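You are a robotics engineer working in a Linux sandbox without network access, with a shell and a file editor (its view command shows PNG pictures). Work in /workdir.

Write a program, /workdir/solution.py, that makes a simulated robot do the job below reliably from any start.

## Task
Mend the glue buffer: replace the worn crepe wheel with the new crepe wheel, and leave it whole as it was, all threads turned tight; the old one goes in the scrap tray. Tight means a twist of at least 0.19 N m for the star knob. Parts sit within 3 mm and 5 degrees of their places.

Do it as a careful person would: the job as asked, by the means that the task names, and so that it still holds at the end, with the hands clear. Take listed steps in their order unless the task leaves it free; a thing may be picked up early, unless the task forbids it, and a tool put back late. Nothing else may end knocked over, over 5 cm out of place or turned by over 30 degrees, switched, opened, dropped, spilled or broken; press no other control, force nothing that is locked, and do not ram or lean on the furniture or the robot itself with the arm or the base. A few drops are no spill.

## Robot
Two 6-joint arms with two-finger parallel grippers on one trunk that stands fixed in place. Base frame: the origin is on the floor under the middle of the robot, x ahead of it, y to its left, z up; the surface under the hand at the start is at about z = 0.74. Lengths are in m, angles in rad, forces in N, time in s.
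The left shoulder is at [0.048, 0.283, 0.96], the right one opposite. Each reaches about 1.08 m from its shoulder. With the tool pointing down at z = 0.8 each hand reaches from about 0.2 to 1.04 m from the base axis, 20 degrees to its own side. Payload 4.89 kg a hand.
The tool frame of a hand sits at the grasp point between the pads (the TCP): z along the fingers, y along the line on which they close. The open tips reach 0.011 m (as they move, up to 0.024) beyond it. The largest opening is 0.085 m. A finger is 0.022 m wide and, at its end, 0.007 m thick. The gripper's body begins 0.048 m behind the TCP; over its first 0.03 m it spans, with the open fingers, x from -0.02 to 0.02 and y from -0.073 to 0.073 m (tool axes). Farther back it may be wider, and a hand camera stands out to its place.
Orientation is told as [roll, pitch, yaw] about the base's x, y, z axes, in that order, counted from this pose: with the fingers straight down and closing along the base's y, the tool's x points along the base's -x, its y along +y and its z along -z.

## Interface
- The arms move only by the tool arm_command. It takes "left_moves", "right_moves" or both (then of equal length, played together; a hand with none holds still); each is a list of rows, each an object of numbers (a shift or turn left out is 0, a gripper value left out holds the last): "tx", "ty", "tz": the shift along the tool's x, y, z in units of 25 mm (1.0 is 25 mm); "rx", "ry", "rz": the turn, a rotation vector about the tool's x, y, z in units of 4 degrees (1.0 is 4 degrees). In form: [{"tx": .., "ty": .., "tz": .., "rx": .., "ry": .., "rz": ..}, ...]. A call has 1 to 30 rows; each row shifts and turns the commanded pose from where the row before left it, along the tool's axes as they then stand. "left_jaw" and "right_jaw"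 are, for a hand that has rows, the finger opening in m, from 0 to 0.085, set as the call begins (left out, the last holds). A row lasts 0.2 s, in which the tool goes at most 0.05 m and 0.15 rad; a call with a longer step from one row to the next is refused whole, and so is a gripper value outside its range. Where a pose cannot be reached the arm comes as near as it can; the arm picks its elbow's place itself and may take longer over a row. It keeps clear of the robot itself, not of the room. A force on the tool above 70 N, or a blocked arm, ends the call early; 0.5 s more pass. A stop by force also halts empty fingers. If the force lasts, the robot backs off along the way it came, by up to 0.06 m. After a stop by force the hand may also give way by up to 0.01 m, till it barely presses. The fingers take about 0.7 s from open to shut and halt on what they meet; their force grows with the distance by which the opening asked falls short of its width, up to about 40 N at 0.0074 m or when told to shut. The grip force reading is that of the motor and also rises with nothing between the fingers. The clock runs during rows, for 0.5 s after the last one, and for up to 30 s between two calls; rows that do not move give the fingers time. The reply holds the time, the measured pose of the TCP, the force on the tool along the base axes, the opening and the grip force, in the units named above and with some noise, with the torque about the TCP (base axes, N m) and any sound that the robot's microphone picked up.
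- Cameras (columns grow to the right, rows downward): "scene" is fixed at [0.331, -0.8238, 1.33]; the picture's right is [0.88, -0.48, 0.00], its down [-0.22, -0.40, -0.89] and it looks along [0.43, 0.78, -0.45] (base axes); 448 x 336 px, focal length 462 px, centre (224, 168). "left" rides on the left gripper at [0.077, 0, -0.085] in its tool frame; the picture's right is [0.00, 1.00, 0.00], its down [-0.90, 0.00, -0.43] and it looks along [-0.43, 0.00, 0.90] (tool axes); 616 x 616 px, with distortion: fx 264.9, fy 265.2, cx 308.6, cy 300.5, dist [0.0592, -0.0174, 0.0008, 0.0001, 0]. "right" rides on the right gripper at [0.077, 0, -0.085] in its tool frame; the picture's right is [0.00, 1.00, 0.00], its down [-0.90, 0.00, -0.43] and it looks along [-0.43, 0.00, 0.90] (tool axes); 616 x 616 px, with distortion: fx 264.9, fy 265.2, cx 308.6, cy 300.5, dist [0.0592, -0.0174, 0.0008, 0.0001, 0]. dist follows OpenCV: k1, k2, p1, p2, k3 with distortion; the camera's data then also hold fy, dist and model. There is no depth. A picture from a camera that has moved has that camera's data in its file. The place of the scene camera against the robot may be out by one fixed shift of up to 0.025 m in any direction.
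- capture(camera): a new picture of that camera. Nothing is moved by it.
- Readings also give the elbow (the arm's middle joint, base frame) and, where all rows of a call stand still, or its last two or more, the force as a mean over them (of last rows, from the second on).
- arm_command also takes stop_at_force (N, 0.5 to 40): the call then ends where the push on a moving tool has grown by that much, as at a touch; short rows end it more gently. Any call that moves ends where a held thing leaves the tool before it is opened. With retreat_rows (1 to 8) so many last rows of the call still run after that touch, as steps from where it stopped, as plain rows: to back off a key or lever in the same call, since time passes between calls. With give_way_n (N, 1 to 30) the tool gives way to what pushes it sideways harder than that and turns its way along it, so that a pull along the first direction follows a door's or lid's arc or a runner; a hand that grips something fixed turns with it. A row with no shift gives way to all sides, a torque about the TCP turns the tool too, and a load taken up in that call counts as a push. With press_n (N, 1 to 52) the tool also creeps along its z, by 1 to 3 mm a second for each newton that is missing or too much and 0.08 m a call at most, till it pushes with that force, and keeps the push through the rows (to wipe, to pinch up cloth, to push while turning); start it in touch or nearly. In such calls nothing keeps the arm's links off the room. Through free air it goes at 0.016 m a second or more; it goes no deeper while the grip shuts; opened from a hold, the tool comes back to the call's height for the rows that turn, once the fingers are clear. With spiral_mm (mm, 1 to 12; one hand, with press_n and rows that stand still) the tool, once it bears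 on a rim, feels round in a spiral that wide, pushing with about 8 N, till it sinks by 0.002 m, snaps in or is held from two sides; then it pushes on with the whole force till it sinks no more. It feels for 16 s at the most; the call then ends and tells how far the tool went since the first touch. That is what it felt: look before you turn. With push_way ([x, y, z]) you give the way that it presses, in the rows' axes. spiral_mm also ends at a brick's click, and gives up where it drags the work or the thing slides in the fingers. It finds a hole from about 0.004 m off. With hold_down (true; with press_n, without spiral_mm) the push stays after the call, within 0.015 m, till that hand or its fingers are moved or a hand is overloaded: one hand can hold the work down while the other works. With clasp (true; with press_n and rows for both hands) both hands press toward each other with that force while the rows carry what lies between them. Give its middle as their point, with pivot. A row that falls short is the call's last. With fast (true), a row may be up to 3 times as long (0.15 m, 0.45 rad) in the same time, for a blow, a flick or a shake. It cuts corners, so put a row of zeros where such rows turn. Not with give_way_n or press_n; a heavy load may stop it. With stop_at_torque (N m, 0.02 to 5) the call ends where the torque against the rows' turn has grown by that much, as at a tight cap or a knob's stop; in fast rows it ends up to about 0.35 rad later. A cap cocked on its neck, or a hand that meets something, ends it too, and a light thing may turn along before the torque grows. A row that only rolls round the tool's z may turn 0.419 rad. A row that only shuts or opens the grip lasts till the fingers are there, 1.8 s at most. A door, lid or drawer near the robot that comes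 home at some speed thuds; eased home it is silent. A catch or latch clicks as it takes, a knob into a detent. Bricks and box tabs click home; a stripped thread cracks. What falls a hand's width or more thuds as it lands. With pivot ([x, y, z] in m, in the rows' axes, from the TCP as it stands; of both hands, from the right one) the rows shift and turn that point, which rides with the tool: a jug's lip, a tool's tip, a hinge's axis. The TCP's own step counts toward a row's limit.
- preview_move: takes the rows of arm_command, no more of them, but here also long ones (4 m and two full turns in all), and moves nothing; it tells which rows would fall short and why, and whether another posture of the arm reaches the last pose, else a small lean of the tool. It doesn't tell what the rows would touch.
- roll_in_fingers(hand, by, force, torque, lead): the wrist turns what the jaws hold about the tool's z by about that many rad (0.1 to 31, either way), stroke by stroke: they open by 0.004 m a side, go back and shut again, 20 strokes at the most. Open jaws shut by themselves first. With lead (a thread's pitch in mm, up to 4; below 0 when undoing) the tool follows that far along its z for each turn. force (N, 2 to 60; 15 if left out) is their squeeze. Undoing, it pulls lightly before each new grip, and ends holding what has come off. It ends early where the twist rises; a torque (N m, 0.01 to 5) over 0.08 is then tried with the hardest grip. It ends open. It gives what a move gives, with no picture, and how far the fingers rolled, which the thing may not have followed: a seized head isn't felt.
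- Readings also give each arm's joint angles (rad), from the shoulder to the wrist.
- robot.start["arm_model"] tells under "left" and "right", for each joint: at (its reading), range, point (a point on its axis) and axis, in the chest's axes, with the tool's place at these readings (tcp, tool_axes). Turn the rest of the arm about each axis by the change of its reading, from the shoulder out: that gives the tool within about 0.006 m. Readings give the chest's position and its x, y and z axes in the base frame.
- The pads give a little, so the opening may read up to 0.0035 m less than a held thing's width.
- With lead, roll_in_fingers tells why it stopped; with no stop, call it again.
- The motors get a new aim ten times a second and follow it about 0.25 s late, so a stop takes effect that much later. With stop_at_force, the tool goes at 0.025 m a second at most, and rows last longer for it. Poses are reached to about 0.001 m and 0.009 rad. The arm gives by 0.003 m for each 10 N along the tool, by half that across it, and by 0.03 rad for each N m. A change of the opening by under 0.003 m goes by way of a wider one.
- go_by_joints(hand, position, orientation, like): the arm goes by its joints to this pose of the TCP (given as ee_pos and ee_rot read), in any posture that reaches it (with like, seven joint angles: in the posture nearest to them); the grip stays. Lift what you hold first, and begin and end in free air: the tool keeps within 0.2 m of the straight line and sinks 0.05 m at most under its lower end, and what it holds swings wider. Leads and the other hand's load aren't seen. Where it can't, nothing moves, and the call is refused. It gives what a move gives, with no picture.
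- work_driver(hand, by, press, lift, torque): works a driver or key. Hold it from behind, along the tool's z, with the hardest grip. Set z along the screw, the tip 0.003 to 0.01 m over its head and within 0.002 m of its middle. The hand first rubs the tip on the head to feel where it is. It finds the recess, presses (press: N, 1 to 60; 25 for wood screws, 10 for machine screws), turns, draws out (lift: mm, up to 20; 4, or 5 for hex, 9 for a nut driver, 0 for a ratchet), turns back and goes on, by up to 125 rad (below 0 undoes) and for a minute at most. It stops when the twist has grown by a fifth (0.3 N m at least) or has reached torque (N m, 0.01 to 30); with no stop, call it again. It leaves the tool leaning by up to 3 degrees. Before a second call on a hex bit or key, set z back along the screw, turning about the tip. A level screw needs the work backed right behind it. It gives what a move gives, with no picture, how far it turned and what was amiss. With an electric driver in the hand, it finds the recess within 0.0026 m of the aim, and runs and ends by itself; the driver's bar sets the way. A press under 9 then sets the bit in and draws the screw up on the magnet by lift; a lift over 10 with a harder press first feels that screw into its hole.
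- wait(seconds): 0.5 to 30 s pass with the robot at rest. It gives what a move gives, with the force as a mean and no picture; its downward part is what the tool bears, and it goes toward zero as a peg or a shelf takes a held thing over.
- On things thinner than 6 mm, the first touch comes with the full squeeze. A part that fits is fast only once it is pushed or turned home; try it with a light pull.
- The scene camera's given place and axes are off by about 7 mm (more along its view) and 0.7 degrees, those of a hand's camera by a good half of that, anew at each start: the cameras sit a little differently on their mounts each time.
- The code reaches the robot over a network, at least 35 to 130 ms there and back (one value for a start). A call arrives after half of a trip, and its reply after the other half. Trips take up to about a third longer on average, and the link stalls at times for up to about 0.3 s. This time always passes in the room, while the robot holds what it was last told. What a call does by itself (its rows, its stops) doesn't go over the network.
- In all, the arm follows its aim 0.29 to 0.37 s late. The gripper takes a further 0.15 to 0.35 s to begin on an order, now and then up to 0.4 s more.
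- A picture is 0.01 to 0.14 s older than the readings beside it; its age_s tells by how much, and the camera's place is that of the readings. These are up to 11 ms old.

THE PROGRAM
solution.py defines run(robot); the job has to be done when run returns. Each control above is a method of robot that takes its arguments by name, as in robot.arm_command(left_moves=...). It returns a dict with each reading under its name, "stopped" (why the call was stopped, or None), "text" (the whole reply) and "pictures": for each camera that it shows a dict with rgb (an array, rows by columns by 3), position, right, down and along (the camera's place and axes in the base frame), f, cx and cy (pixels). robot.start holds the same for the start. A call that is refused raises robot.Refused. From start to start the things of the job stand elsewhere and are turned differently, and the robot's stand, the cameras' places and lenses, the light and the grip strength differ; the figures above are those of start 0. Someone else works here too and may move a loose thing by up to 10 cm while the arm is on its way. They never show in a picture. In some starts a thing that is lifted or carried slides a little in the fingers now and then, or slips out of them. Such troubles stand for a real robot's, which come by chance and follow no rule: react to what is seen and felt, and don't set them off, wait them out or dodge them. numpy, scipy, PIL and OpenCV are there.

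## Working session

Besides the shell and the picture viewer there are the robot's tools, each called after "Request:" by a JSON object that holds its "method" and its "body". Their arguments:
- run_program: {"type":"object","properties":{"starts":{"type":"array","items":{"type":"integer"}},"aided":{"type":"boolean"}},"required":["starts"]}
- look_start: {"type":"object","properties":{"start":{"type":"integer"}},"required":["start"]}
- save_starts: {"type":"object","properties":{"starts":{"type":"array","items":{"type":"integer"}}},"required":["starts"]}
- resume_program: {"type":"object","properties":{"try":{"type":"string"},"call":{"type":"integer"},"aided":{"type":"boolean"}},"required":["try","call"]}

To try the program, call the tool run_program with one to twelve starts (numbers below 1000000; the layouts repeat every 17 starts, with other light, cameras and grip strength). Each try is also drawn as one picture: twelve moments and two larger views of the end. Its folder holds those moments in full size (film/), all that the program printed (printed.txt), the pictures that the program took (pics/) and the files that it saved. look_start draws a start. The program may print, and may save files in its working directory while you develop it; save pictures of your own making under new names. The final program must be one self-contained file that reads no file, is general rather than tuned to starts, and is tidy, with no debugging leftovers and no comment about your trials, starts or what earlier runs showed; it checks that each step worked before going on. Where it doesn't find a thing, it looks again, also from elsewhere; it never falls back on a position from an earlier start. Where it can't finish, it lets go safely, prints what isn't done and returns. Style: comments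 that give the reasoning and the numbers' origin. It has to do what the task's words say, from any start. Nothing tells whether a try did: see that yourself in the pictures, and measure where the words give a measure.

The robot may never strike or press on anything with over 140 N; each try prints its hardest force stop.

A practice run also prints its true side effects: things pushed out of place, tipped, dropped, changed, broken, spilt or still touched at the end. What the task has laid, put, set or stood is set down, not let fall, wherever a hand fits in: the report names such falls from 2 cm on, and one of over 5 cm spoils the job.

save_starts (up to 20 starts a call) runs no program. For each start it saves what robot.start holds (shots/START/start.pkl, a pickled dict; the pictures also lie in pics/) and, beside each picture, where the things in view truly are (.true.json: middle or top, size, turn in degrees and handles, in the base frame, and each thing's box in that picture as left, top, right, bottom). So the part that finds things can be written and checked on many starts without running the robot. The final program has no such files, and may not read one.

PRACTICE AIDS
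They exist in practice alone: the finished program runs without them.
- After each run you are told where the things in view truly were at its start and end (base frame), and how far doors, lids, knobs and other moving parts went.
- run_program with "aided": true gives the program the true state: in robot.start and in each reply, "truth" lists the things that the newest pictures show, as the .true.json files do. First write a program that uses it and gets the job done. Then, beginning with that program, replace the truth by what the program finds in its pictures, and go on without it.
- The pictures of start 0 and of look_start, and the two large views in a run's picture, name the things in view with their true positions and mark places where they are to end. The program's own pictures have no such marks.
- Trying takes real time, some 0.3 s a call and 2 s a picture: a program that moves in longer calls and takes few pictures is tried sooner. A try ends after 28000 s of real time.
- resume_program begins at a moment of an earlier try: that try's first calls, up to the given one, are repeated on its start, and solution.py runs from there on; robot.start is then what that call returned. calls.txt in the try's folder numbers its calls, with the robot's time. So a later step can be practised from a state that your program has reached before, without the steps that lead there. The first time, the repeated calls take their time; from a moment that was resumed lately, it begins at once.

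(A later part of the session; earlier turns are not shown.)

```bash
cd /workdir && cat src/5_job.py; cat dev/tail.py dev/env.py
```

```text
# ---------------------------------------------------------------- the job

# Stances for calibrating a camera on a target, as (yaw from the arm's azimuth, height over
# the target, step along the heading, lean). Opposite yaws part the camera's shift from the
# target's place; different heights and leans part the camera's turn from its shift.
CALIBRATION_STANCES = [(0, 0.09, -0.02, 0.1), (0, 0.035, -0.03, 0.35), (0, 0.035, 0, 0),
                       (1.75, 0.04, 0.06, 0), (2.4, 0.035, 0, 0),
                       (-1.75, 0.04, 0.06, 0), (-2.4, 0.035, 0, 0)]

# Places from which a hand's camera overlooks the bench, 0.39 m above it.
LOOKOUTS = {"right": [(0.64, -0.12), (0.52, -0.30), (0.52, 0.02), (0.72, -0.28), (0.40, -0.12)],
            "left": [(0.64, 0.20), (0.52, 0.05), (0.70, 0.36), (0.48, 0.32), (0.45, -0.08)]}


class WheelChange:
    def __init__(self, robot):
        self.right, self.left = Hand(robot, "right"), Hand(robot, "left")
        self.table = TABLE_GUESS
        self.spindle = None  # middle of the collar, on which the wheel sits
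        self.shaft_yaw = None
        self.last_seen = {}  # thing: where its foot was

    # ------------------------------------------------------------ getting about

    def clear_height(self, hand):
        """TCP height at which fingers and load pass 15 mm above the knob's place."""
        below = -hand.held_pose.foot[2] + hand.tcp[2] if hand.held else 0.024
        return self.table + COLLAR + WHOLE_STACK.height + 0.015 + below

    def travel(self, hand, point, axes, jaw=None):
        """Up, across and down, so that nothing is swept off the bench."""
        if apart(hand.tcp, point) > 0.02:
            level = self.clear_height(hand)
            if hand.tcp[2] < level - 0.005:
                hand.move(at_height(hand.aim, level))
            if point[2] < level - 0.005:
                hand.move(at_height(point, level), axes, jaw)
        hand.move(point, axes, jaw, rest=2)

    def look_from(self, hand, point, axes, jaw=None):
        self.travel(hand, point, axes, jaw)
        return hand.look()

    def park(self, hand):
        spot = np.array([0.40, hand.base[1], self.table + 0.38])
        self.travel(hand, spot, pointing_down(0), None if hand.held else OPEN)

    def overlook(self, hand):
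        """Pictures of the whole bench, from one lookout after the other."""
        for x, y in LOOKOUTS[hand.side]:
            yield self.look_from(hand, np.array([x, y, self.table + 0.39]), pointing_down(0, 0.1), OPEN)

    def roomy_yaw(self, hand, point):
        """The yaw that keeps fingers and camera farthest from the buffer and the other parts."""
        def room(yaw):
            ahead, side = heading(yaw), heading(yaw + np.pi / 2)
            corners = [point + 0.06 * side, point - 0.06 * side, point - 0.09 * ahead]
            gaps = [apart(c, self.spindle) - BUFFER_RADIUS for c in corners]
            gaps += [apart(c, foot) - 0.03 for c in corners[:2] for foot in self.last_seen.values()
                     if apart(foot, point) > 0.03]
            return min(min(gaps), 0.03)

        turns = np.radians(np.arange(-90, 91, 15))
        return hand.azimuth(point) + max(turns, key=lambda t: room(hand.azimuth(point) + t) - 0.003 * abs(t))

    # ------------------------------------------------------------ finding things

    def calibrate(self, hand, thing, foot):
        """Find how the camera sits on its mount, from views round a thing. Returns its pose, or None."""
        top = UP * thing.shape.height
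        views, pixels = [], []
        for turn, height, step, lean in CALIBRATION_STANCES:
            yaw = hand.azimuth(foot) + turn
            view = hand.look_from(foot + top + height * UP + step * heading(yaw), pointing_down(yaw, lean), OPEN)
            for place in candidates(view, thing, foot, 0.07, count=1):
                views.append(view)
                pixels.append(view.project(place + top))
        hand.move(foot + top + 0.06 * UP, pointing_down(hand.azimuth(foot)))
        if len(views) < 5:
            return None

        def misses(x):
            seen = [view.project(foot + top + x[6:], x[:6]) for view in views]
            return np.r_[np.ravel(np.subtract(seen, pixels)), x[:6] / MOUNT_SPREAD]

        rough = least_squares(misses, np.zeros(9), x_scale=1e-3, loss="soft_l1").x
        hand.camera.mount = rough[:6]
        found = fit_any_yaw(thing, thing.shape, views, foot + rough[6:], UPRIGHT,
                            with_mount=True, reaches=(6, 5, 4, 3, 3, 2, 2, 1.5, 1.5))
        note("calibrated", hand.side, found.mount * 1000, found.pose.foot, found.matches)  # dev
        if min(found.matches) < GOOD_MATCH:
            hand.camera.mount = np.zeros(6)
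            return None
        hand.camera.mount = found.mount
        return found.pose

    def find_spindle(self):
        hand = self.right
        for view in self.overlook(hand):
            for foot in candidates(view, STACK, np.array([0.7, -0.05, self.table + COLLAR]), 0.3, count=1):
                self.travel(hand, foot + 0.2 * UP, pointing_down(hand.azimuth(foot)))
                pose = self.calibrate(hand, STACK, foot)
                if pose:
                    self.spindle, self.table = pose.foot, pose.foot[2] - COLLAR
                    return
        raise Trouble("the buffer's spindle was not found")

    def sight(self, hand, thing):
        """Places where the thing may be: first near its last one, then anywhere on the bench."""
        if thing in self.last_seen:
            near = at_height(self.last_seen[thing], self.table)
            view = self.look_from(hand, near + 0.23 * UP, pointing_down(hand.azimuth(near)), OPEN)
            yield from candidates(view, thing, near, 0.15, count=2)
        for view in self.overlook(hand):
            middle = at_height(hand.tcp, self.table)
            yield from candidates(view, thing, middle, 0.35, count=2)

    def find(self, hand, thing):
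        """Pose of a loose part, seen from just above it; the hand stays there."""
        for foot in self.sight(hand, thing):
            # Look again after every approach: someone may move the part meanwhile.
            for _ in range(4):
                hover = foot + (thing.shape.height + 0.04) * UP
                view = self.look_from(hand, hover, pointing_down(self.roomy_yaw(hand, foot)), OPEN)
                pose = locate(view, thing, foot, 0.05) or locate(view, thing, foot, 0.13)
                if pose is None:
                    break
                self.last_seen[thing] = pose.foot
                if apart(pose.foot, foot) < 0.015:
                    return pose
                foot = pose.foot
        raise Trouble(f"the {thing.name} was not found")

    def free_spot(self, hand, wish):
        """A bare place on the table near wish, with room for the hand."""
        view = self.look_from(hand, wish + 0.33 * UP, pointing_down(0), OPEN)
        plan = Plan(view, wish, 0.3, self.table, 0.002)
        edges = np.hypot(*plan.slopes()).max(2) > 0.03
        bare = plan.hue(GREY) & (plan.light > 0.6) & ~edges
        room = cv2.distanceTransform(np.pad(bare, 1).astype(np.uint8), cv2.DIST_L2, 5)[1:-1, 1:-1] * plan.cell
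        for foot in self.last_seen.values():  # the steel flange hardly shows on the table
            room = np.minimum(room, np.linalg.norm(plan.points - foot, axis=2) - 0.03)
        merit = 5 * np.minimum(room, 0.09) - np.linalg.norm(plan.points - wish, axis=2)
        best = np.unravel_index(merit.argmax(), merit.shape)
        note("free spot", plan.points[best], room[best])  # dev
        if room[best] < 0.055:
            raise Trouble("there is no free place on the table")
        return plan.points[best]

    def check_grasp(self, hand):
        """See how the part sits in the fingers now; it may have slid."""
        thing, view = hand.held, hand.look()
        expected = hand.held_pose
        found = fit(thing.shape, [view], expected, LOOSE, reaches=(6, 4, 3, 2, 1.5, 1.5))
        note("in hand", thing.name, (found.pose.foot - expected.foot) @ hand.axes * 1000, np.degrees(Rotation.from_matrix(found.pose.axes @ expected.axes.T).as_rotvec() @ hand.axes), found.matches)  # dev
        if found.matches[0] < GOOD_MATCH:
            raise Trouble(f"the {thing.name} sits badly in the fingers")
        hand.note_grasp(found.pose)

    # ------------------------------------------------------------ picking and placing

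    def take_hold(self, hand, thing, pose, yaw):
        """Come down round the part and shut the fingers on it."""
        axes = pointing_down(yaw)
        jaw = min(thing.width + 0.02, OPEN)
        point = pose.foot + (thing.tips + tip_reach(thing.width)) * UP
        self.travel(hand, pose.foot + (thing.shape.height + 0.028) * UP, axes, jaw)
        if hand.feel(point, 8, axes) or not hand.grip(thing, pose):
            hand.release()
            hand.move(hand.aim + 0.04 * UP)
            raise Trouble(f"the fingers missed the {thing.name}")

    def pick_up(self, hand, thing):
        pose = self.find(hand, thing)
        self.take_hold(hand, thing, pose, yaw_of(hand.aim_axes @ FINGERS_DOWN))
        hand.move(hand.aim + 0.02 * UP)

    def level_pose(self, hand, foot, tool_yaw):
        """The held part upright at foot, turned so that the tool has about this yaw."""
        return Pose.upright(foot, tool_yaw + yaw_of(FINGERS_DOWN @ hand.grasp.axes))

    def set_down(self, hand, foot):
        """Stand the held part on a surface, letting go only once it touches."""
        thing, yaw = hand.held, self.roomy_yaw(hand, foot)
        self.travel(hand, *hand.tool_for(self.level_pose(hand, foot + 0.045 * UP, yaw)))
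        self.check_grasp(hand)
        hand.move(*hand.tool_for(self.level_pose(hand, foot + 0.012 * UP, yaw)))
        point, axes = hand.tool_for(self.level_pose(hand, foot - 0.008 * UP, yaw))
        touched = hand.feel(point, 3, axes, stride=0.002)
        note("set down", thing.name, touched, (hand.held_pose.foot - foot) * 1000)  # dev
        if not touched or hand.held_pose.foot[2] > foot[2] + 0.006:
            raise Trouble(f"the {thing.name} met no level ground")
        self.last_seen[thing] = at_height(hand.held_pose.foot, foot[2])
        hand.release()
        hand.move(hand.aim + 0.04 * UP)

    # ------------------------------------------------------------ work at the spindle

    def seat(self, thing):
        return self.spindle + thing.seat * UP

    def view_of_spindle(self, step=0.0):
        yaw = self.right.azimuth(self.spindle)
        point = self.spindle + 0.11 * UP + step * heading(yaw)
        return self.look_from(self.right, point, pointing_down(yaw), OPEN)

    def grip_knob(self, height, turn):
        """Grip the knob, height above its seat, with the wrist turned from its middle."""
        hand = self.right
        yaw = hand.azimuth(self.spindle) + turn
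        if hand.held:
            hand.release()
        now = hand.azimuth(self.spindle) + wrap(yaw_of(hand.aim_axes @ FINGERS_DOWN) - hand.azimuth(self.spindle))
        hand.roll(now - yaw)
        foot = self.seat(STAR_KNOB) + height * UP
        hand.move(foot + (STAR_KNOB.tips + tip_reach(STAR_KNOB.width)) * UP, pointing_down(yaw))
        if not hand.grip(STAR_KNOB, Pose.upright(foot)):
            raise Trouble("the fingers missed the star knob")

    def knob_is_free(self):
        """Pull by 4 mm: a thread holds the hand back (13 N), a free knob follows."""
        hand = self.right
        before = hand.tcp[2]
        hand.play([(-0.004 * UP, np.zeros(3)), STILL, STILL])
        free = hand.tcp[2] - before > 0.002
        hand.play([(0.004 * UP, np.zeros(3))])
        hand.forget_aim()
        return free

    def unscrew_knob(self):
        hand = self.right
        pose = Pose.upright(self.seat(STAR_KNOB))
        self.take_hold(hand, STAR_KNOB, pose, hand.azimuth(self.spindle) - STROKE / 2)
        height = 0.0
        for _ in range(14):
            hand.roll(-STROKE, -PITCH * STROKE / (2 * np.pi))
            height = min(height + PITCH * STROKE / (2 * np.pi), THREAD_LENGTH)
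            if height > THREAD_LENGTH / 2 and self.knob_is_free():
                return
            self.grip_knob(height, -STROKE / 2)
        raise Trouble("the star knob does not come off")

    def lift_off(self):
        """Draw the held part straight up till it is clear of the stud."""
        hand = self.right
        rise = self.spindle[2] + STUD_TOP + 0.008 - hand.held_pose.foot[2]
        for _ in range(4):
            goal = at_height(hand.aim, hand.aim[2] + rise)
            if not hand.feel(goal, 15, stride=0.005):
                return
            rise = goal[2] - hand.aim[2]
        raise Trouble(f"the {hand.held.name} sticks on the spindle")

    def take_off(self, thing, wish):
        hand = self.right
        spot = self.free_spot(hand, wish)
        if thing is STAR_KNOB:
            self.unscrew_knob()
        else:
            view = self.view_of_spindle(0.04)
            shape = WHEEL_ON_SPINDLE if thing is WORN_WHEEL else FLANGE_ON_SPINDLE
            found = fit_any_yaw(thing, shape, [view], self.seat(thing), ON_SURFACE)
            note("on spindle", thing.name, (found.pose.foot - self.seat(thing)) * 1000, np.degrees(found.pose.yaw), found.matches)  # dev
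            if found.matches[0] < GOOD_MATCH:
                raise Trouble(f"the {thing.name} is not on the spindle")
            self.shaft_yaw = found.pose.yaw
            self.take_hold(hand, thing, found.pose, hand.azimuth(self.spindle))
        self.lift_off()
        self.set_down(hand, spot)

    def measure_shaft(self):
        views = [self.view_of_spindle(step) for step in (0.05, 0.0)]
        found = fit(SHAFT, views, Pose.upright(self.spindle, self.shaft_yaw), ON_SURFACE)
        note("shaft", (found.pose.foot - self.spindle) * 1000, np.degrees(found.pose.yaw), found.matches)  # dev

    def lower_onto_spindle(self, tool_yaw, rim, goal):
        """Thread the held part over the spindle: it enters at rim and ends at goal, above the collar."""
        hand, thing = self.right, self.right.held

        def tool_at(height):
            pose = self.level_pose(hand, self.spindle + height * UP, tool_yaw)
            if thing is NEW_WHEEL:
                pose = Pose.upright(pose.foot, pose.yaw + wrap(self.shaft_yaw - pose.yaw, thing.period))
            return hand.tool_for(pose)

        def height_left():
            return hand.held_pose.foot[2] - self.spindle[2] - goal

        self.travel(hand, *tool_at(STUD_TOP + 0.015))
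        self.check_grasp(hand)
        hand.move(*tool_at(STUD_TOP + 0.008))
        for height in (rim + 0.005, rim + 0.003, goal - 0.003):
            point, axes = tool_at(height)
            if hand.feel(point, 5, axes, stride=0.003):
                break
        note("lowered", thing.name, height_left() * 1000)  # dev
        if height_left() > 0.0015:
            hand.play([STILL] * 5, press_n=10, spiral_mm=3)
            note("spiral", thing.name, height_left() * 1000, hand.reply["text"][-300:])  # dev
        if height_left() > 0.0025:
            raise Trouble(f"the {thing.name} does not go on")

    def put_on(self, thing):
        hand = self.right
        self.pick_up(hand, thing)
        rim = SHAFT_TOP if thing is NEW_WHEEL else STUD_TOP
        self.lower_onto_spindle(hand.azimuth(self.spindle), rim, thing.seat)
        hand.release()
        del self.last_seen[thing]
        shape = WHEEL_ON_SPINDLE if thing is NEW_WHEEL else FLANGE_ON_SPINDLE
        found = fit(shape, [self.view_of_spindle()], Pose.upright(self.seat(thing), self.shaft_yaw), ON_AXIS)
        note("seated", thing.name, (found.pose.foot - self.seat(thing)) * 1000, found.matches)  # dev

    def screw_on_knob(self):
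        hand = self.right
        self.pick_up(hand, STAR_KNOB)
        self.lower_onto_spindle(hand.azimuth(self.spindle) + STROKE / 2, STUD_TOP, STAR_KNOB.seat + THREAD_LENGTH)
        del self.last_seen[STAR_KNOB]
        feed = PITCH * STROKE / (2 * np.pi)
        hand.roll(STROKE, feed + 0.001, stride=0.25, stop_at_torque=0.12)
        if self.knob_is_free():
            raise Trouble("the thread did not take")
        height = THREAD_LENGTH - feed
        for _ in range(12):
            self.grip_knob(max(height, 0), STROKE / 2)
            stopped = hand.roll(STROKE, feed, stride=0.25, stop_at_torque=0.12)
            height -= feed
            if stopped:
                break
        self.grip_knob(0, STROKE / 2)
        firm = 0
        for _ in range(25):
            hand.roll(0.035 if firm == 0 else 0.0)
            firm = firm + 1 if hand.reading("torque")[2] > TIGHT else 0
            if firm == 2:
                break
        hand.release()
        found = fit_any_yaw(STAR_KNOB, KNOB, [self.view_of_spindle()], self.seat(STAR_KNOB), ON_AXIS)
        note("knob", firm, (found.pose.foot - self.seat(STAR_KNOB)) * 1000, found.matches)  # dev

    # ------------------------------------------------------------ the scrap tray

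    def scrap_worn_wheel(self):
        hand = self.left
        self.park(self.right)
        next(self.overlook(hand))
        for foot in self.sight(hand, WORN_WHEEL):
            self.travel(hand, foot + 0.13 * UP, pointing_down(hand.azimuth(foot)))
            if self.calibrate(hand, WORN_WHEEL, foot):
                break
        for view in self.overlook(hand):
            tray = locate_tray(view, at_height(hand.tcp, self.table))
            if tray:
                break
        self.pick_up(hand, WORN_WHEEL)
        floor = tray[0]
        for _ in range(4):
            yaw = hand.azimuth(floor)
            view = self.look_from(hand, floor + 0.22 * UP + 0.06 * heading(yaw), pointing_down(yaw))
            before = floor
            floor, whole = locate_tray(view, at_height(floor, self.table))
            if whole and apart(floor, before) < 0.04:
                break
        self.set_down(hand, floor)
        locate(self.look_from(hand, floor + 0.2 * UP, pointing_down(yaw), OPEN), WORN_WHEEL, floor, 0.08)
        self.park(hand)

    def work(self):
        self.park(self.left)
        self.find_spindle()
        front = at_height(self.spindle - [0.21, 0, 0], self.table)
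        self.take_off(STAR_KNOB, front - [0, 0.06, 0])
        self.take_off(STEEL_FLANGE, front)
        self.take_off(WORN_WHEEL, front + [0, 0.16, 0])
        self.measure_shaft()
        self.put_on(NEW_WHEEL)
        self.put_on(STEEL_FLANGE)
        self.screw_on_knob()
        self.scrap_worn_wheel()


def run(robot):
    WheelChange(robot).work()


# ======== development harness (not part of the final program) ========
import pickle, traceback
np.set_printoptions(precision=4, suppress=True, linewidth=220, legacy='1.25')
_LOG = open('log.txt', 'w'); _REC = []; _STATE = {'n': 0, 'truth': None}
def _fmt(a):
    if isinstance(a, (float, np.floating)): return f'{a:.3f}'
    if isinstance(a, (list, tuple)): return '[' + ' '.join(_fmt(x) for x in a) + ']'
    return str(a)
def note(*a):
    _LOG.write(' '.join(_fmt(x) for x in a) + '\n'); _LOG.flush()
def note_call(h, n, jaw, opt):
    r = h.reply; s = h.side
    ex = {k: v for k, v in r.items() if not k.startswith(('left', 'right', 'chest')) and k not in ('text', 'stopped', 'clock', 'truth', 'pictures', 'stops so far')}
    note(f"  #{_STATE['n']} t{r['clock']} {s[0]} n{n}", {k: v for k, v in opt.items()} or '', r[s + '_ee_pos'], 'e', np.round((h.tcp - h.aim) * 1000, 1), r[s + '_ee_rot'], 'F', np.array(r.get(s + '_mean force', r[s + '_force'])), 'T', r[s + '_torque'][2], 'w', round(h.opening * 1000, 1), r['stopped'] or '', ex or '')
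class _Robot:
    def __init__(s, r): s.r = r; s.start = r.start; s.Refused = r.Refused; s.last = r.start
    def __getattr__(s, name):
        def call(**k):
            rep = getattr(s.r, name)(**k); _STATE['n'] += 1
            if name == 'capture':
                T = [t for t in rep.get('truth', []) if 'centre' in t or 'top' in t]
                note(f"  #{_STATE['n']} capture", *[f"| {t['name'].split()[0]} {t.get('centre', t.get('top'))} y{t['yaw']} t{t.get('tilt', '')}" for t in T])
                _REC.append(dict(n=_STATE['n'], side=k['camera'], pic={a: b for a, b in rep['pictures'][k['camera']].items() if a != 'rgb'}, truth=T,
                                 reply={a: b for a, b in s.last.items() if a not in ('pictures', 'truth')}, where=[f.name for f in traceback.extract_stack()[-8:-1]], **_info(k['camera'])))
            else: s.last = rep
            return rep
        return call
_JOB = []
def _info(side):
    j = _JOB[0]; h = getattr(j, side, j.right)
    return dict(mount=h.camera.mount.copy(), white=h.camera.white, held=h.held and h.held.name, grasp=h.grasp and (h.grasp.foot.copy(), h.grasp.axes.copy()), spindle=j.spindle, table=j.table)
_init = WheelChange.__init__
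def _init2(s, robot): _init(s, robot); _JOB.append(s)
WheelChange.__init__ = _init2
_run = run
def run(robot):
    try: _run(_Robot(robot))
    except Exception:
        note(traceback.format_exc()); print(traceback.format_exc()[-600:])
    pickle.dump(_REC, open('rec.pkl', 'wb'))
import sys,pickle,time,glob,os,json; sys.path.insert(0,'/workdir')
exec(''.join(open(f).read() for f in sorted(glob.glob('/workdir/src/[1-9]*.py'))))
from PIL import Image; from mont import mont
np.set_printoptions(precision=2,suppress=True,linewidth=200,legacy='1.25')
VERB=[False]
def note(*a):
    if VERB[0]: print(*a)
def draw(v,shape,pose,mount=None,z=3,half=75,label=None):
    P,_=shape.outline((v.place(mount)-pose.foot)@pose.axes); uv=v.project(pose.foot+P@pose.axes.T,mount)
    c=np.clip(uv.mean(0).astype(int),half,615-half); im=(255*(np.clip(v.rgb*(0.6+0.4*v.clear[...,None]),0,255)/255)**.7).astype(np.uint8)[c[1]-half:c[1]+half,c[0]-half:c[0]+half]
    im=cv2.resize(im,None,fx=z,fy=z,interpolation=cv2.INTER_CUBIC)
    for u in uv: cv2.circle(im,tuple(np.round((u-c+half+.5)*z-.5).astype(int)),1,(255,0,255),-1)
    if label: cv2.putText(im,label,(4,16),0,.55,(0,255,255),2)
    return im
def records(run):
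    R=pickle.load(open(f'{run}/rec.pkl','rb'))
    F=[f for f in sorted(glob.glob(f'{run}/pics/*.png'),key=lambda f:int(os.path.basename(f).split('_')[0])) if '/000_' not in f]
    assert len(F)==len(R),(len(F),len(R))
    for r,f in zip(R,F): r['run']=run; r['file']=f
    return R
def view_of(r):
    cam=Camera(); cam.mount=r['mount']; cam.white=r['white']; s=r['side']; rep=r['reply']
    pic=dict(r['pic']); pic['rgb']=np.array(Image.open(r['file']).convert('RGB'))
    r['tcp']=np.array(rep[s+'_ee_pos']); r['axes']=Rotation.from_euler('xyz',rep[s+'_ee_rot']).as_matrix()@FINGERS_DOWN
    return View(pic,cam,r['tcp'],r['axes'],rep[s+'_gripper_width'])
```

```bash
cd /workdir && ls runs runs/011_*6* | head -60; grep -v candidate runs/011_*6/log.txt | sed 's/| scrap[^|]*//g; s/| leaflet[^|]*//; s/| felt[^|]*//' | cut -c1-230 | sed -n 1,75p
```

```text
runs:
002_start0
003_start0
004_start0
005_start0
006_start0
007_start0
008_start0
009_start0
010_start0
010_start12
010_start15
010_start2
010_start3
010_start4
010_start6
010_start9
011_start0
011_start12
011_start4
011_start6
012_start0
012_start6

runs/011_start6:
calls.txt
film
film.png
log.txt
pics
printed.txt
rec.pkl
solution.py
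  #1 t2.3 l n8 {'left_jaw': 0.085} [0.399 0.420 1.119] e [-1.4  0.3 -0.6] [0.000 0.000 0.000] F [-0.35  0.71  0.03] T 0.020 w 85.200  
  #2 t4.8 r n9 {'right_jaw': 0.085} [0.639 -0.118 1.129] e [-1.2  1.6 -1.2] [-0.001 -0.096 0.000] F [ 0.34 -0.02  0.19] T -0.020 w 85.000  
  #3 capture | new [0.504, -0.08, 0.76] y-32.0 t0 | steel [0.75, 0.0, 0.886] y-90.0 t0 | star [0.75, 0.0, 0.904] y-90.0 t0 | worn [0.75, 0.0, 0.86] y-90.0 t0 
  #4 t9.2 r n9  [0.746 0.002 1.038] e [-2.1 -0.2 -1.7] [0.003 -0.002 0.380] F [0.3  0.19 0.23] T 0.030 w 85.000  
  #5 t10.7 r n4 {'right_jaw': 0.085} [0.729 -0.005 1.007] e [-0.5  0.1  1. ] [-0.004 -0.099 0.389] F [ 0.33 -0.02 -0.31] T 0.030 w 85.000  
  #6 capture | new [0.504, -0.08, 0.76] y-32.0 t0 | steel [0.75, 0.0, 0.886] y-90.0 t0 | star [0.75, 0.0, 0.904] y-90.0 t0 | worn [0.75, 0.0, 0.86] y-90.0 t0 
  #7 t12.7 r n4 {'right_jaw': 0.085} [0.721 -0.010 0.953] e [ 0.5 -0.8  1.5] [0.000 -0.349 0.389] F [0.29 0.16 0.23] T 0.020 w 85.000  
  #8 capture | new [0.504, -0.08, 0.76] y-32.0 t0 | steel [0.75, 0.0, 0.886] y-90.0 t0 | star [0.75, 0.0, 0.904] y-90.0 t0 | worn [0.75, 0.0, 0.86] y-90.0 t0 
  #9 t14.9 r n5 {'right_jaw': 0.085} [0.749 0.001 0.952] e [ 1.4 -0.9  1.1] [0.003 0.002 0.382] F [-0.03 -0.32  0.22] T 0.010 w 85.000  
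  #10 capture | new [0.504, -0.08, 0.76] y-32.0 t0 | steel [0.75, 0.0, 0.886] y-90.0 t0 | star [0.75, 0.0, 0.904] y-90.0 t0 | worn [0.75, 0.0, 0.86] y-90.0 t0 
  #11 t19.3 r n15 {'right_jaw': 0.085} [0.717 0.052 0.956] e [ 0.7 -0.7  0.2] [0.004 0.002 2.138] F [-0.11  0.2   0.07] T 0.000 w 85.000  
  #12 capture | new [0.504, -0.08, 0.76] y-32.0 t0 | steel [0.75, 0.0, 0.886] y-90.0 t0 | star [0.75, 0.0, 0.904] y-90.0 t0 | worn [0.75, 0.0, 0.86] y-90.0 t0 
  #13 t22.0 r n7 {'right_jaw': 0.085} [0.749 0.001 0.954] e [ 1.2 -1.   2.8] [0.004 0.000 2.786] F [ 0.07 -0.23  0.08] T -0.010 w 85.000  
  #14 capture | new [0.504, -0.08, 0.76] y-32.0 t0 | steel [0.75, 0.0, 0.886] y-90.0 t0 | star [0.75, 0.0, 0.904] y-90.0 t0 | worn [0.75, 0.0, 0.86] y-90.0 t0 
  #15 t29.2 r n30 {'right_jaw': 0.085} [0.761 -0.057 0.955] e [ 1.  -0.1 -0.9] [0.000 -0.002 -1.367] F [0.3 0.  0.1] T 0.000 w 85.000  
  #16 t30.3 r n2 {'right_jaw': 0.085} [0.761 -0.057 0.955] e [ 0.6  0.1 -0.3] [0.000 -0.002 -1.363] F [-0.18  0.04 -0.04] T -0.020 w 85.000  
  #17 capture | new [0.504, -0.08, 0.76] y-32.0 t0 | steel [0.75, 0.0, 0.886] y-90.0 t0 | star [0.75, 0.0, 0.904] y-90.0 t0 | worn [0.75, 0.0, 0.86] y-90.0 t0 
  #18 t32.9 r n7 {'right_jaw': 0.085} [0.748 0.003 0.950] e [-0.4  0.6 -1.5] [0.000 0.002 -2.016] F [-0.05  0.34 -0.28] T 0.010 w 85.000  
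  #19 capture | new [0.504, -0.08, 0.76] y-32.0 t0 | steel [0.75, 0.0, 0.886] y-90.0 t0 | star [0.75, 0.0, 0.904] y-90.0 t0 | worn [0.75, 0.0, 0.86] y-90.0 t0 
  #20 t37.7 r n18  [0.748 0.003 0.976] e [-0.3  1.2 -0.3] [0.005 0.002 0.384] F [0.1 0.5 0. ] T -0.060 w 85.000  
calibrated right [-0.5504 -1.4021  2.7371  4.0435  5.7568  1.2422] [ 0.7485 -0.0005  0.8397] [0.860 0.845 0.872 0.784 0.775 0.762 0.866]
  #21 t42.8 r n10 {'right_jaw': 0.085} [0.538 -0.059 1.069] e [-0.9  1.7 -0.8] [0.000 -0.002 -0.003] F [-0.41 -0.1   0.06] T 0.010 w 85.000  
  #22 capture | new [0.504, -0.08, 0.76] y-32.0 t0 | steel [0.75, 0.0, 0.886] y-90.0 t0 | star [0.75, 0.0, 0.904] y-90.0 t0 | worn [0.75, 0.0, 0.86] y-90.0 t0 
free spot [0.5585 0.0495 0.7397] 0.090
  #23 t47.0 r n16 {'right_jaw': 0.056999999999999995} [0.749 -0.001 0.954] e [ 0.9 -0.7 -0.3] [0.004 0.002 -2.241] F [-0.1  0.4 -0.1] T -0.020 w 57.400  
  #24 t48.3 r n3 {'right_jaw': 0.056999999999999995} [0.749 -0.001 0.944] e [-0.  -0.7  0.7] [0.002 0.002 -2.237] F [ 0.27 -0.19 -0.18] T 0.050 w 57.400  
  #25 t50.2 r n6 {'stop_at_force': 8} [0.749 -0.001 0.922] e [ 0.1 -0.4  0.1] [0.002 0.002 -2.237] F [0.2 0.2 0.5] T 0.010 w 57.400  
  #26 t52.3 r n1 {'right_jaw': 0} [0.749 -0.001 0.922] e [ 0.5 -0.6  0.3] [0.003 0.002 -2.237] F [ 1.31 -0.78  0.32] T 0.010 w 37.600  
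  #27 t55.9 r n14  [0.748 0.000 0.923] e [-0.8  1.5 -0.1] [0.002 -0.003 3.004] F [1.2 2.9 2.3] T -0.060 w 37.600  
  #28 t57.2 r n1 {'right_jaw': 0.0536} [0.749 -0.001 0.922] e [ 0.3 -0.4 -0.8] [0.000 0.003 3.000] F [-0.1   1.19  0.8 ] T 0.010 w 53.400  
  #29 t60.7 r n14  [0.750 -0.002 0.924] e [ 1.1 -1.1  0.7] [0.000 0.002 -2.239] F [-0.5  0.1 -0.3] T -0.030 w 53.400  
  #30 t61.6 r n1  [0.749 -0.002 0.922] e [ 0.9 -1.1 -0.4] [0.000 0.002 -2.236] F [ 0.2 -0.3 -0.3] T 0.000 w 53.400  
  #31 t63.7 r n1 {'right_jaw': 0} [0.749 -0.001 0.923] e [ 0.6 -0.7 -0.3] [-0.002 0.004 -2.236] F [0.27 1.77 0.19] T 0.000 w 35.300  
  #32 t67.2 r n14  [0.749 0.000 0.924] e [-0.4  1.4  0.2] [-0.004 0.000 3.002] F [ 0.9  2.7 -2.9] T -0.060 w 35.300  
  #33 t68.9 r n1 {'right_jaw': 0.0513} [0.749 0.000 0.924] e [-0.2  0.8  0.1] [-0.004 0.000 3.006] F [0.24 0.21 0.1 ] T -0.020 w 51.400  
  #34 t72.4 r n14  [0.748 -0.002 0.924] e [-1.1 -1.8  0.4] [-0.002 0.000 -2.239] F [-1.2  0.1  1.2] T 0.020 w 51.400  
  #35 t73.3 r n1  [0.748 -0.002 0.925] e [-0.7 -1.8  1.3] [0.000 0.000 -2.236] F [0.  0.3 0.2] T 0.000 w 51.400  
  #36 t75.2 r n1 {'right_jaw': 0} [0.748 -0.003 0.925] e [-0.5 -2.   1.4] [0.000 0.000 -2.236] F [ 0.17 -0.07  0.29] T 0.050 w 37.600  
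  #37 t78.8 r n14  [0.749 -0.000 0.927] e [1.4 2.5 0.4] [-0.002 0.002 2.999] F [ 7.1  5.3 -2.4] T -0.010 w 36.300  
  #38 t80.5 r n1 {'right_jaw': 0.0523} [0.750 0.000 0.927] e [0.8 1.3 0.3] [-0.002 0.000 3.000] F [-0.16  0.    0.16] T -0.030 w 52.100  
  #39 t84.0 r n14  [0.748 -0.003 0.928] e [-1.1 -1.3  1.1] [-0.004 -0.002 -2.237] F [-0.3  0.6  0.6] T 0.020 w 52.100  
  #40 t84.9 r n1  [0.747 -0.001 0.925] e [-1.6 -0.6  0. ] [-0.004 -0.002 -2.233] F [ 0.  -0.5 -0.2] T -0.020 w 52.100  
  #41 t87.0 r n1 {'right_jaw': 0} [0.748 -0.002 0.926] e [ 0.1 -1.3  0.8] [0.000 -0.002 -2.236] F [ 2.05 -1.2   0.15] T 0.020 w 38.000  
  #42 t90.5 r n14  [0.748 0.000 0.927] e [-0.5  2.1  0.1] [0.000 -0.005 3.002] F [-2.9  4.7  0.2] T -0.050 w 38.000  
  #43 t91.8 r n3  [0.748 0.000 0.927] e [-0.3  1.  -4. ] [0.000 -0.005 3.002] F [-0.74  5.21 -7.47] T 0.000 w 38.000  
  #44 t92.7 r n1  [0.747 0.000 0.927] e [-0.3  0.7  1.5] [-0.002 -0.002 3.002] F [ 1.3  5.2 -1.3] T 0.000 w 38.000  
  #45 t94.5 r n1 {'right_jaw': 0.054} [0.747 0.000 0.927] e [0.  0.1 0. ] [0.000 -0.002 3.002] F [ 0.02  0.12 -0.26] T 0.000 w 54.100  
  #46 t98.0 r n14  [0.748 -0.001 0.926] e [ 0.9 -1.3 -0.4] [-0.003 -0.001 -2.244] F [-0.5 -0.5 -0.8] T 0.010 w 54.100  
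  #47 t98.9 r n1  [0.750 -0.002 0.926] e [ 1.2 -1.4 -0.2] [-0.001 -0.002 -2.241] F [-0.1 -0.5  0.3] T -0.010 w 54.100  
  #48 t100.2 r n1 {'right_jaw': 0} [0.749 -0.002 0.926] e [-0.1 -0.3  0.1] [-0.003 -0.005 -2.241] F [-1.96 -0.06  0.27] T 0.010 w 37.300  
  #49 t103.7 r n14  [0.748 0.000 0.927] e [-0.6  1.6  0.3] [-0.004 -0.005 2.998] F [-2.7  5.   0.2] T -0.040 w 37.300  
  #50 t105.0 r n3  [0.748 0.000 0.927] e [-0.3  0.8 -3.9] [-0.004 -0.005 2.998] F [-1.73  5.13 -4.52] T 0.000 w 37.300  
  #51 t105.9 r n1  [0.748 0.000 0.927] e [-0.2  0.5  1.4] [-0.004 -0.005 3.000] F [-3.   4.   0.5] T -0.010 w 37.300  
  #52 t107.6 r n1 {'right_jaw': 0.0533} [0.748 0.000 0.927] e [0.  0.  0.1] [-0.003 -0.005 3.002] F [-0.36 -0.1   0.01] T -0.020 w 53.500  
  #53 t111.1 r n14  [0.750 -0.000 0.927] e [ 1.1 -0.5 -0.6] [0.000 -0.004 -2.241] F [-0.7 -0.3 -0.3] T 0.010 w 53.500  
  #54 t112.0 r n1  [0.750 -0.002 0.926] e [ 1.4 -1.3 -0.8] [0.002 -0.003 -2.238] F [-0.9 -0.3  0.3] T 0.010 w 53.500  
  #55 t113.5 r n1 {'right_jaw': 0} [0.749 -0.001 0.927] e [ 0.5 -0.6 -0.3] [0.002 -0.003 -2.238] F [-1.59  0.27  0.31] T -0.040 w 36.000  
  #56 t117.0 r n14  [0.749 -0.000 0.928] e [0.3 1.1 0.2] [-0.005 0.004 3.000] F [ 1.5  8.1 -0.5] T -0.020 w 35.300  
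  #57 t118.3 r n3  [0.749 0.000 0.928] e [ 0.3  0.6 -3.9] [0.000 0.002 3.005] F [ 1.47  5.35 -7.3 ] T -0.020 w 35.300  
  #58 t119.2 r n1  [0.749 0.000 0.928] e [0.2 0.4 1.5] [0.000 0.002 3.007] F [-2.5  6.  -1. ] T -0.010 w 35.300  
  #59 t120.9 r n1 {'right_jaw': 0.0513} [0.749 0.000 0.928] e [0.  0.1 0. ] [0.000 0.002 3.009] F [-0.02  0.06  0.12] T -0.020 w 51.000  
  #60 t124.5 r n14  [0.749 -0.002 0.928] e [-0.5 -1.7  0.3] [0.007 -0.003 -2.248] F [ 0.4 -0.2 -0.2] T 0.000 w 51.000  
  #61 t125.4 r n1  [0.749 -0.003 0.928] e [ 0.8 -2.1  0.3] [0.005 -0.005 -2.245] F [-1.4 -0.3 -0.6] T 0.000 w 51.000  
  #62 t127.5 r n1 {'right_jaw': 0} [0.748 -0.002 0.928] e [-0.5 -0.3  0.2] [0.002 -0.005 -2.245] F [-0.4   1.78  0.17] T -0.050 w 37.700  
  #63 t131.0 r n14  [0.748 0.001 0.930] e [-0.8  2.4  0.1] [-0.002 -0.002 2.992] F [-2.3  8.   2.2] T -0.010 w 37.700  
  #64 t132.3 r n3  [0.748 0.001 0.930] e [-0.4  1.2 -4. ] [-0.002 -0.002 2.992] F [-0.29 10.45 -6.7 ] T 0.000 w 37.700  
  #65 t133.2 r n1  [0.748 0.001 0.930] e [-0.2  0.7  1.5] [-0.002 -0.002 2.992] F [-1.6  9.7  2.7] T 0.000 w 37.700  
  #66 t135.1 r n1 {'right_jaw': 0.0537} [0.748 0.001 0.930] e [0.  0.2 0. ] [-0.002 -0.002 2.992] F [0.18 0.14 0.04] T -0.030 w 53.500  
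  #67 t138.6 r n14  [0.748 -0.003 0.929] e [ 0.6 -3.4 -0.1] [0.005 -0.009 -2.244] F [-0.1 -0.3  0.3] T 0.010 w 53.500  
  #68 t139.5 r n1  [0.749 -0.004 0.929] e [ 0.8 -3.3  0.4] [0.005 -0.009 -2.241] F [-0.8  0.  -0.8] T 0.050 w 53.500  
  #69 t141.0 r n1 {'right_jaw': 0} [0.748 -0.003 0.930] e [-1.  -0.6  0.6] [0.002 -0.004 -2.239] F [-2.33  1.61  0.98] T 0.010 w 37.500  
  #70 t144.6 r n14  [0.747 -0.000 0.930] e [-1.1  2.6 -0.6] [-0.002 0.000 3.006] F [-4.7  9.1  0.3] T 0.030 w 37.500  
  #71 t145.9 r n3  [0.747 -0.000 0.934] e [-0.   1.3 -1. ] [-0.002 0.000 3.006] F [-3.61  8.43 -2.34] T 0.050 w 37.500  
  #72 t146.8 r n1  [0.747 -0.000 0.932] e [-0.3  0.6  1.7] [-0.004 0.002 3.006] F [-4.8  8.1  3.6] T 0.020 w 37.500  
  #73 t148.2 r n3 {'stop_at_force': 15} [0.749 -0.004 0.942] e [ 2.2 -3.3 -2.2] [0.012 0.005 2.997] F [ 0.6  1.  -1.1] T 0.010 w 37.500  
```

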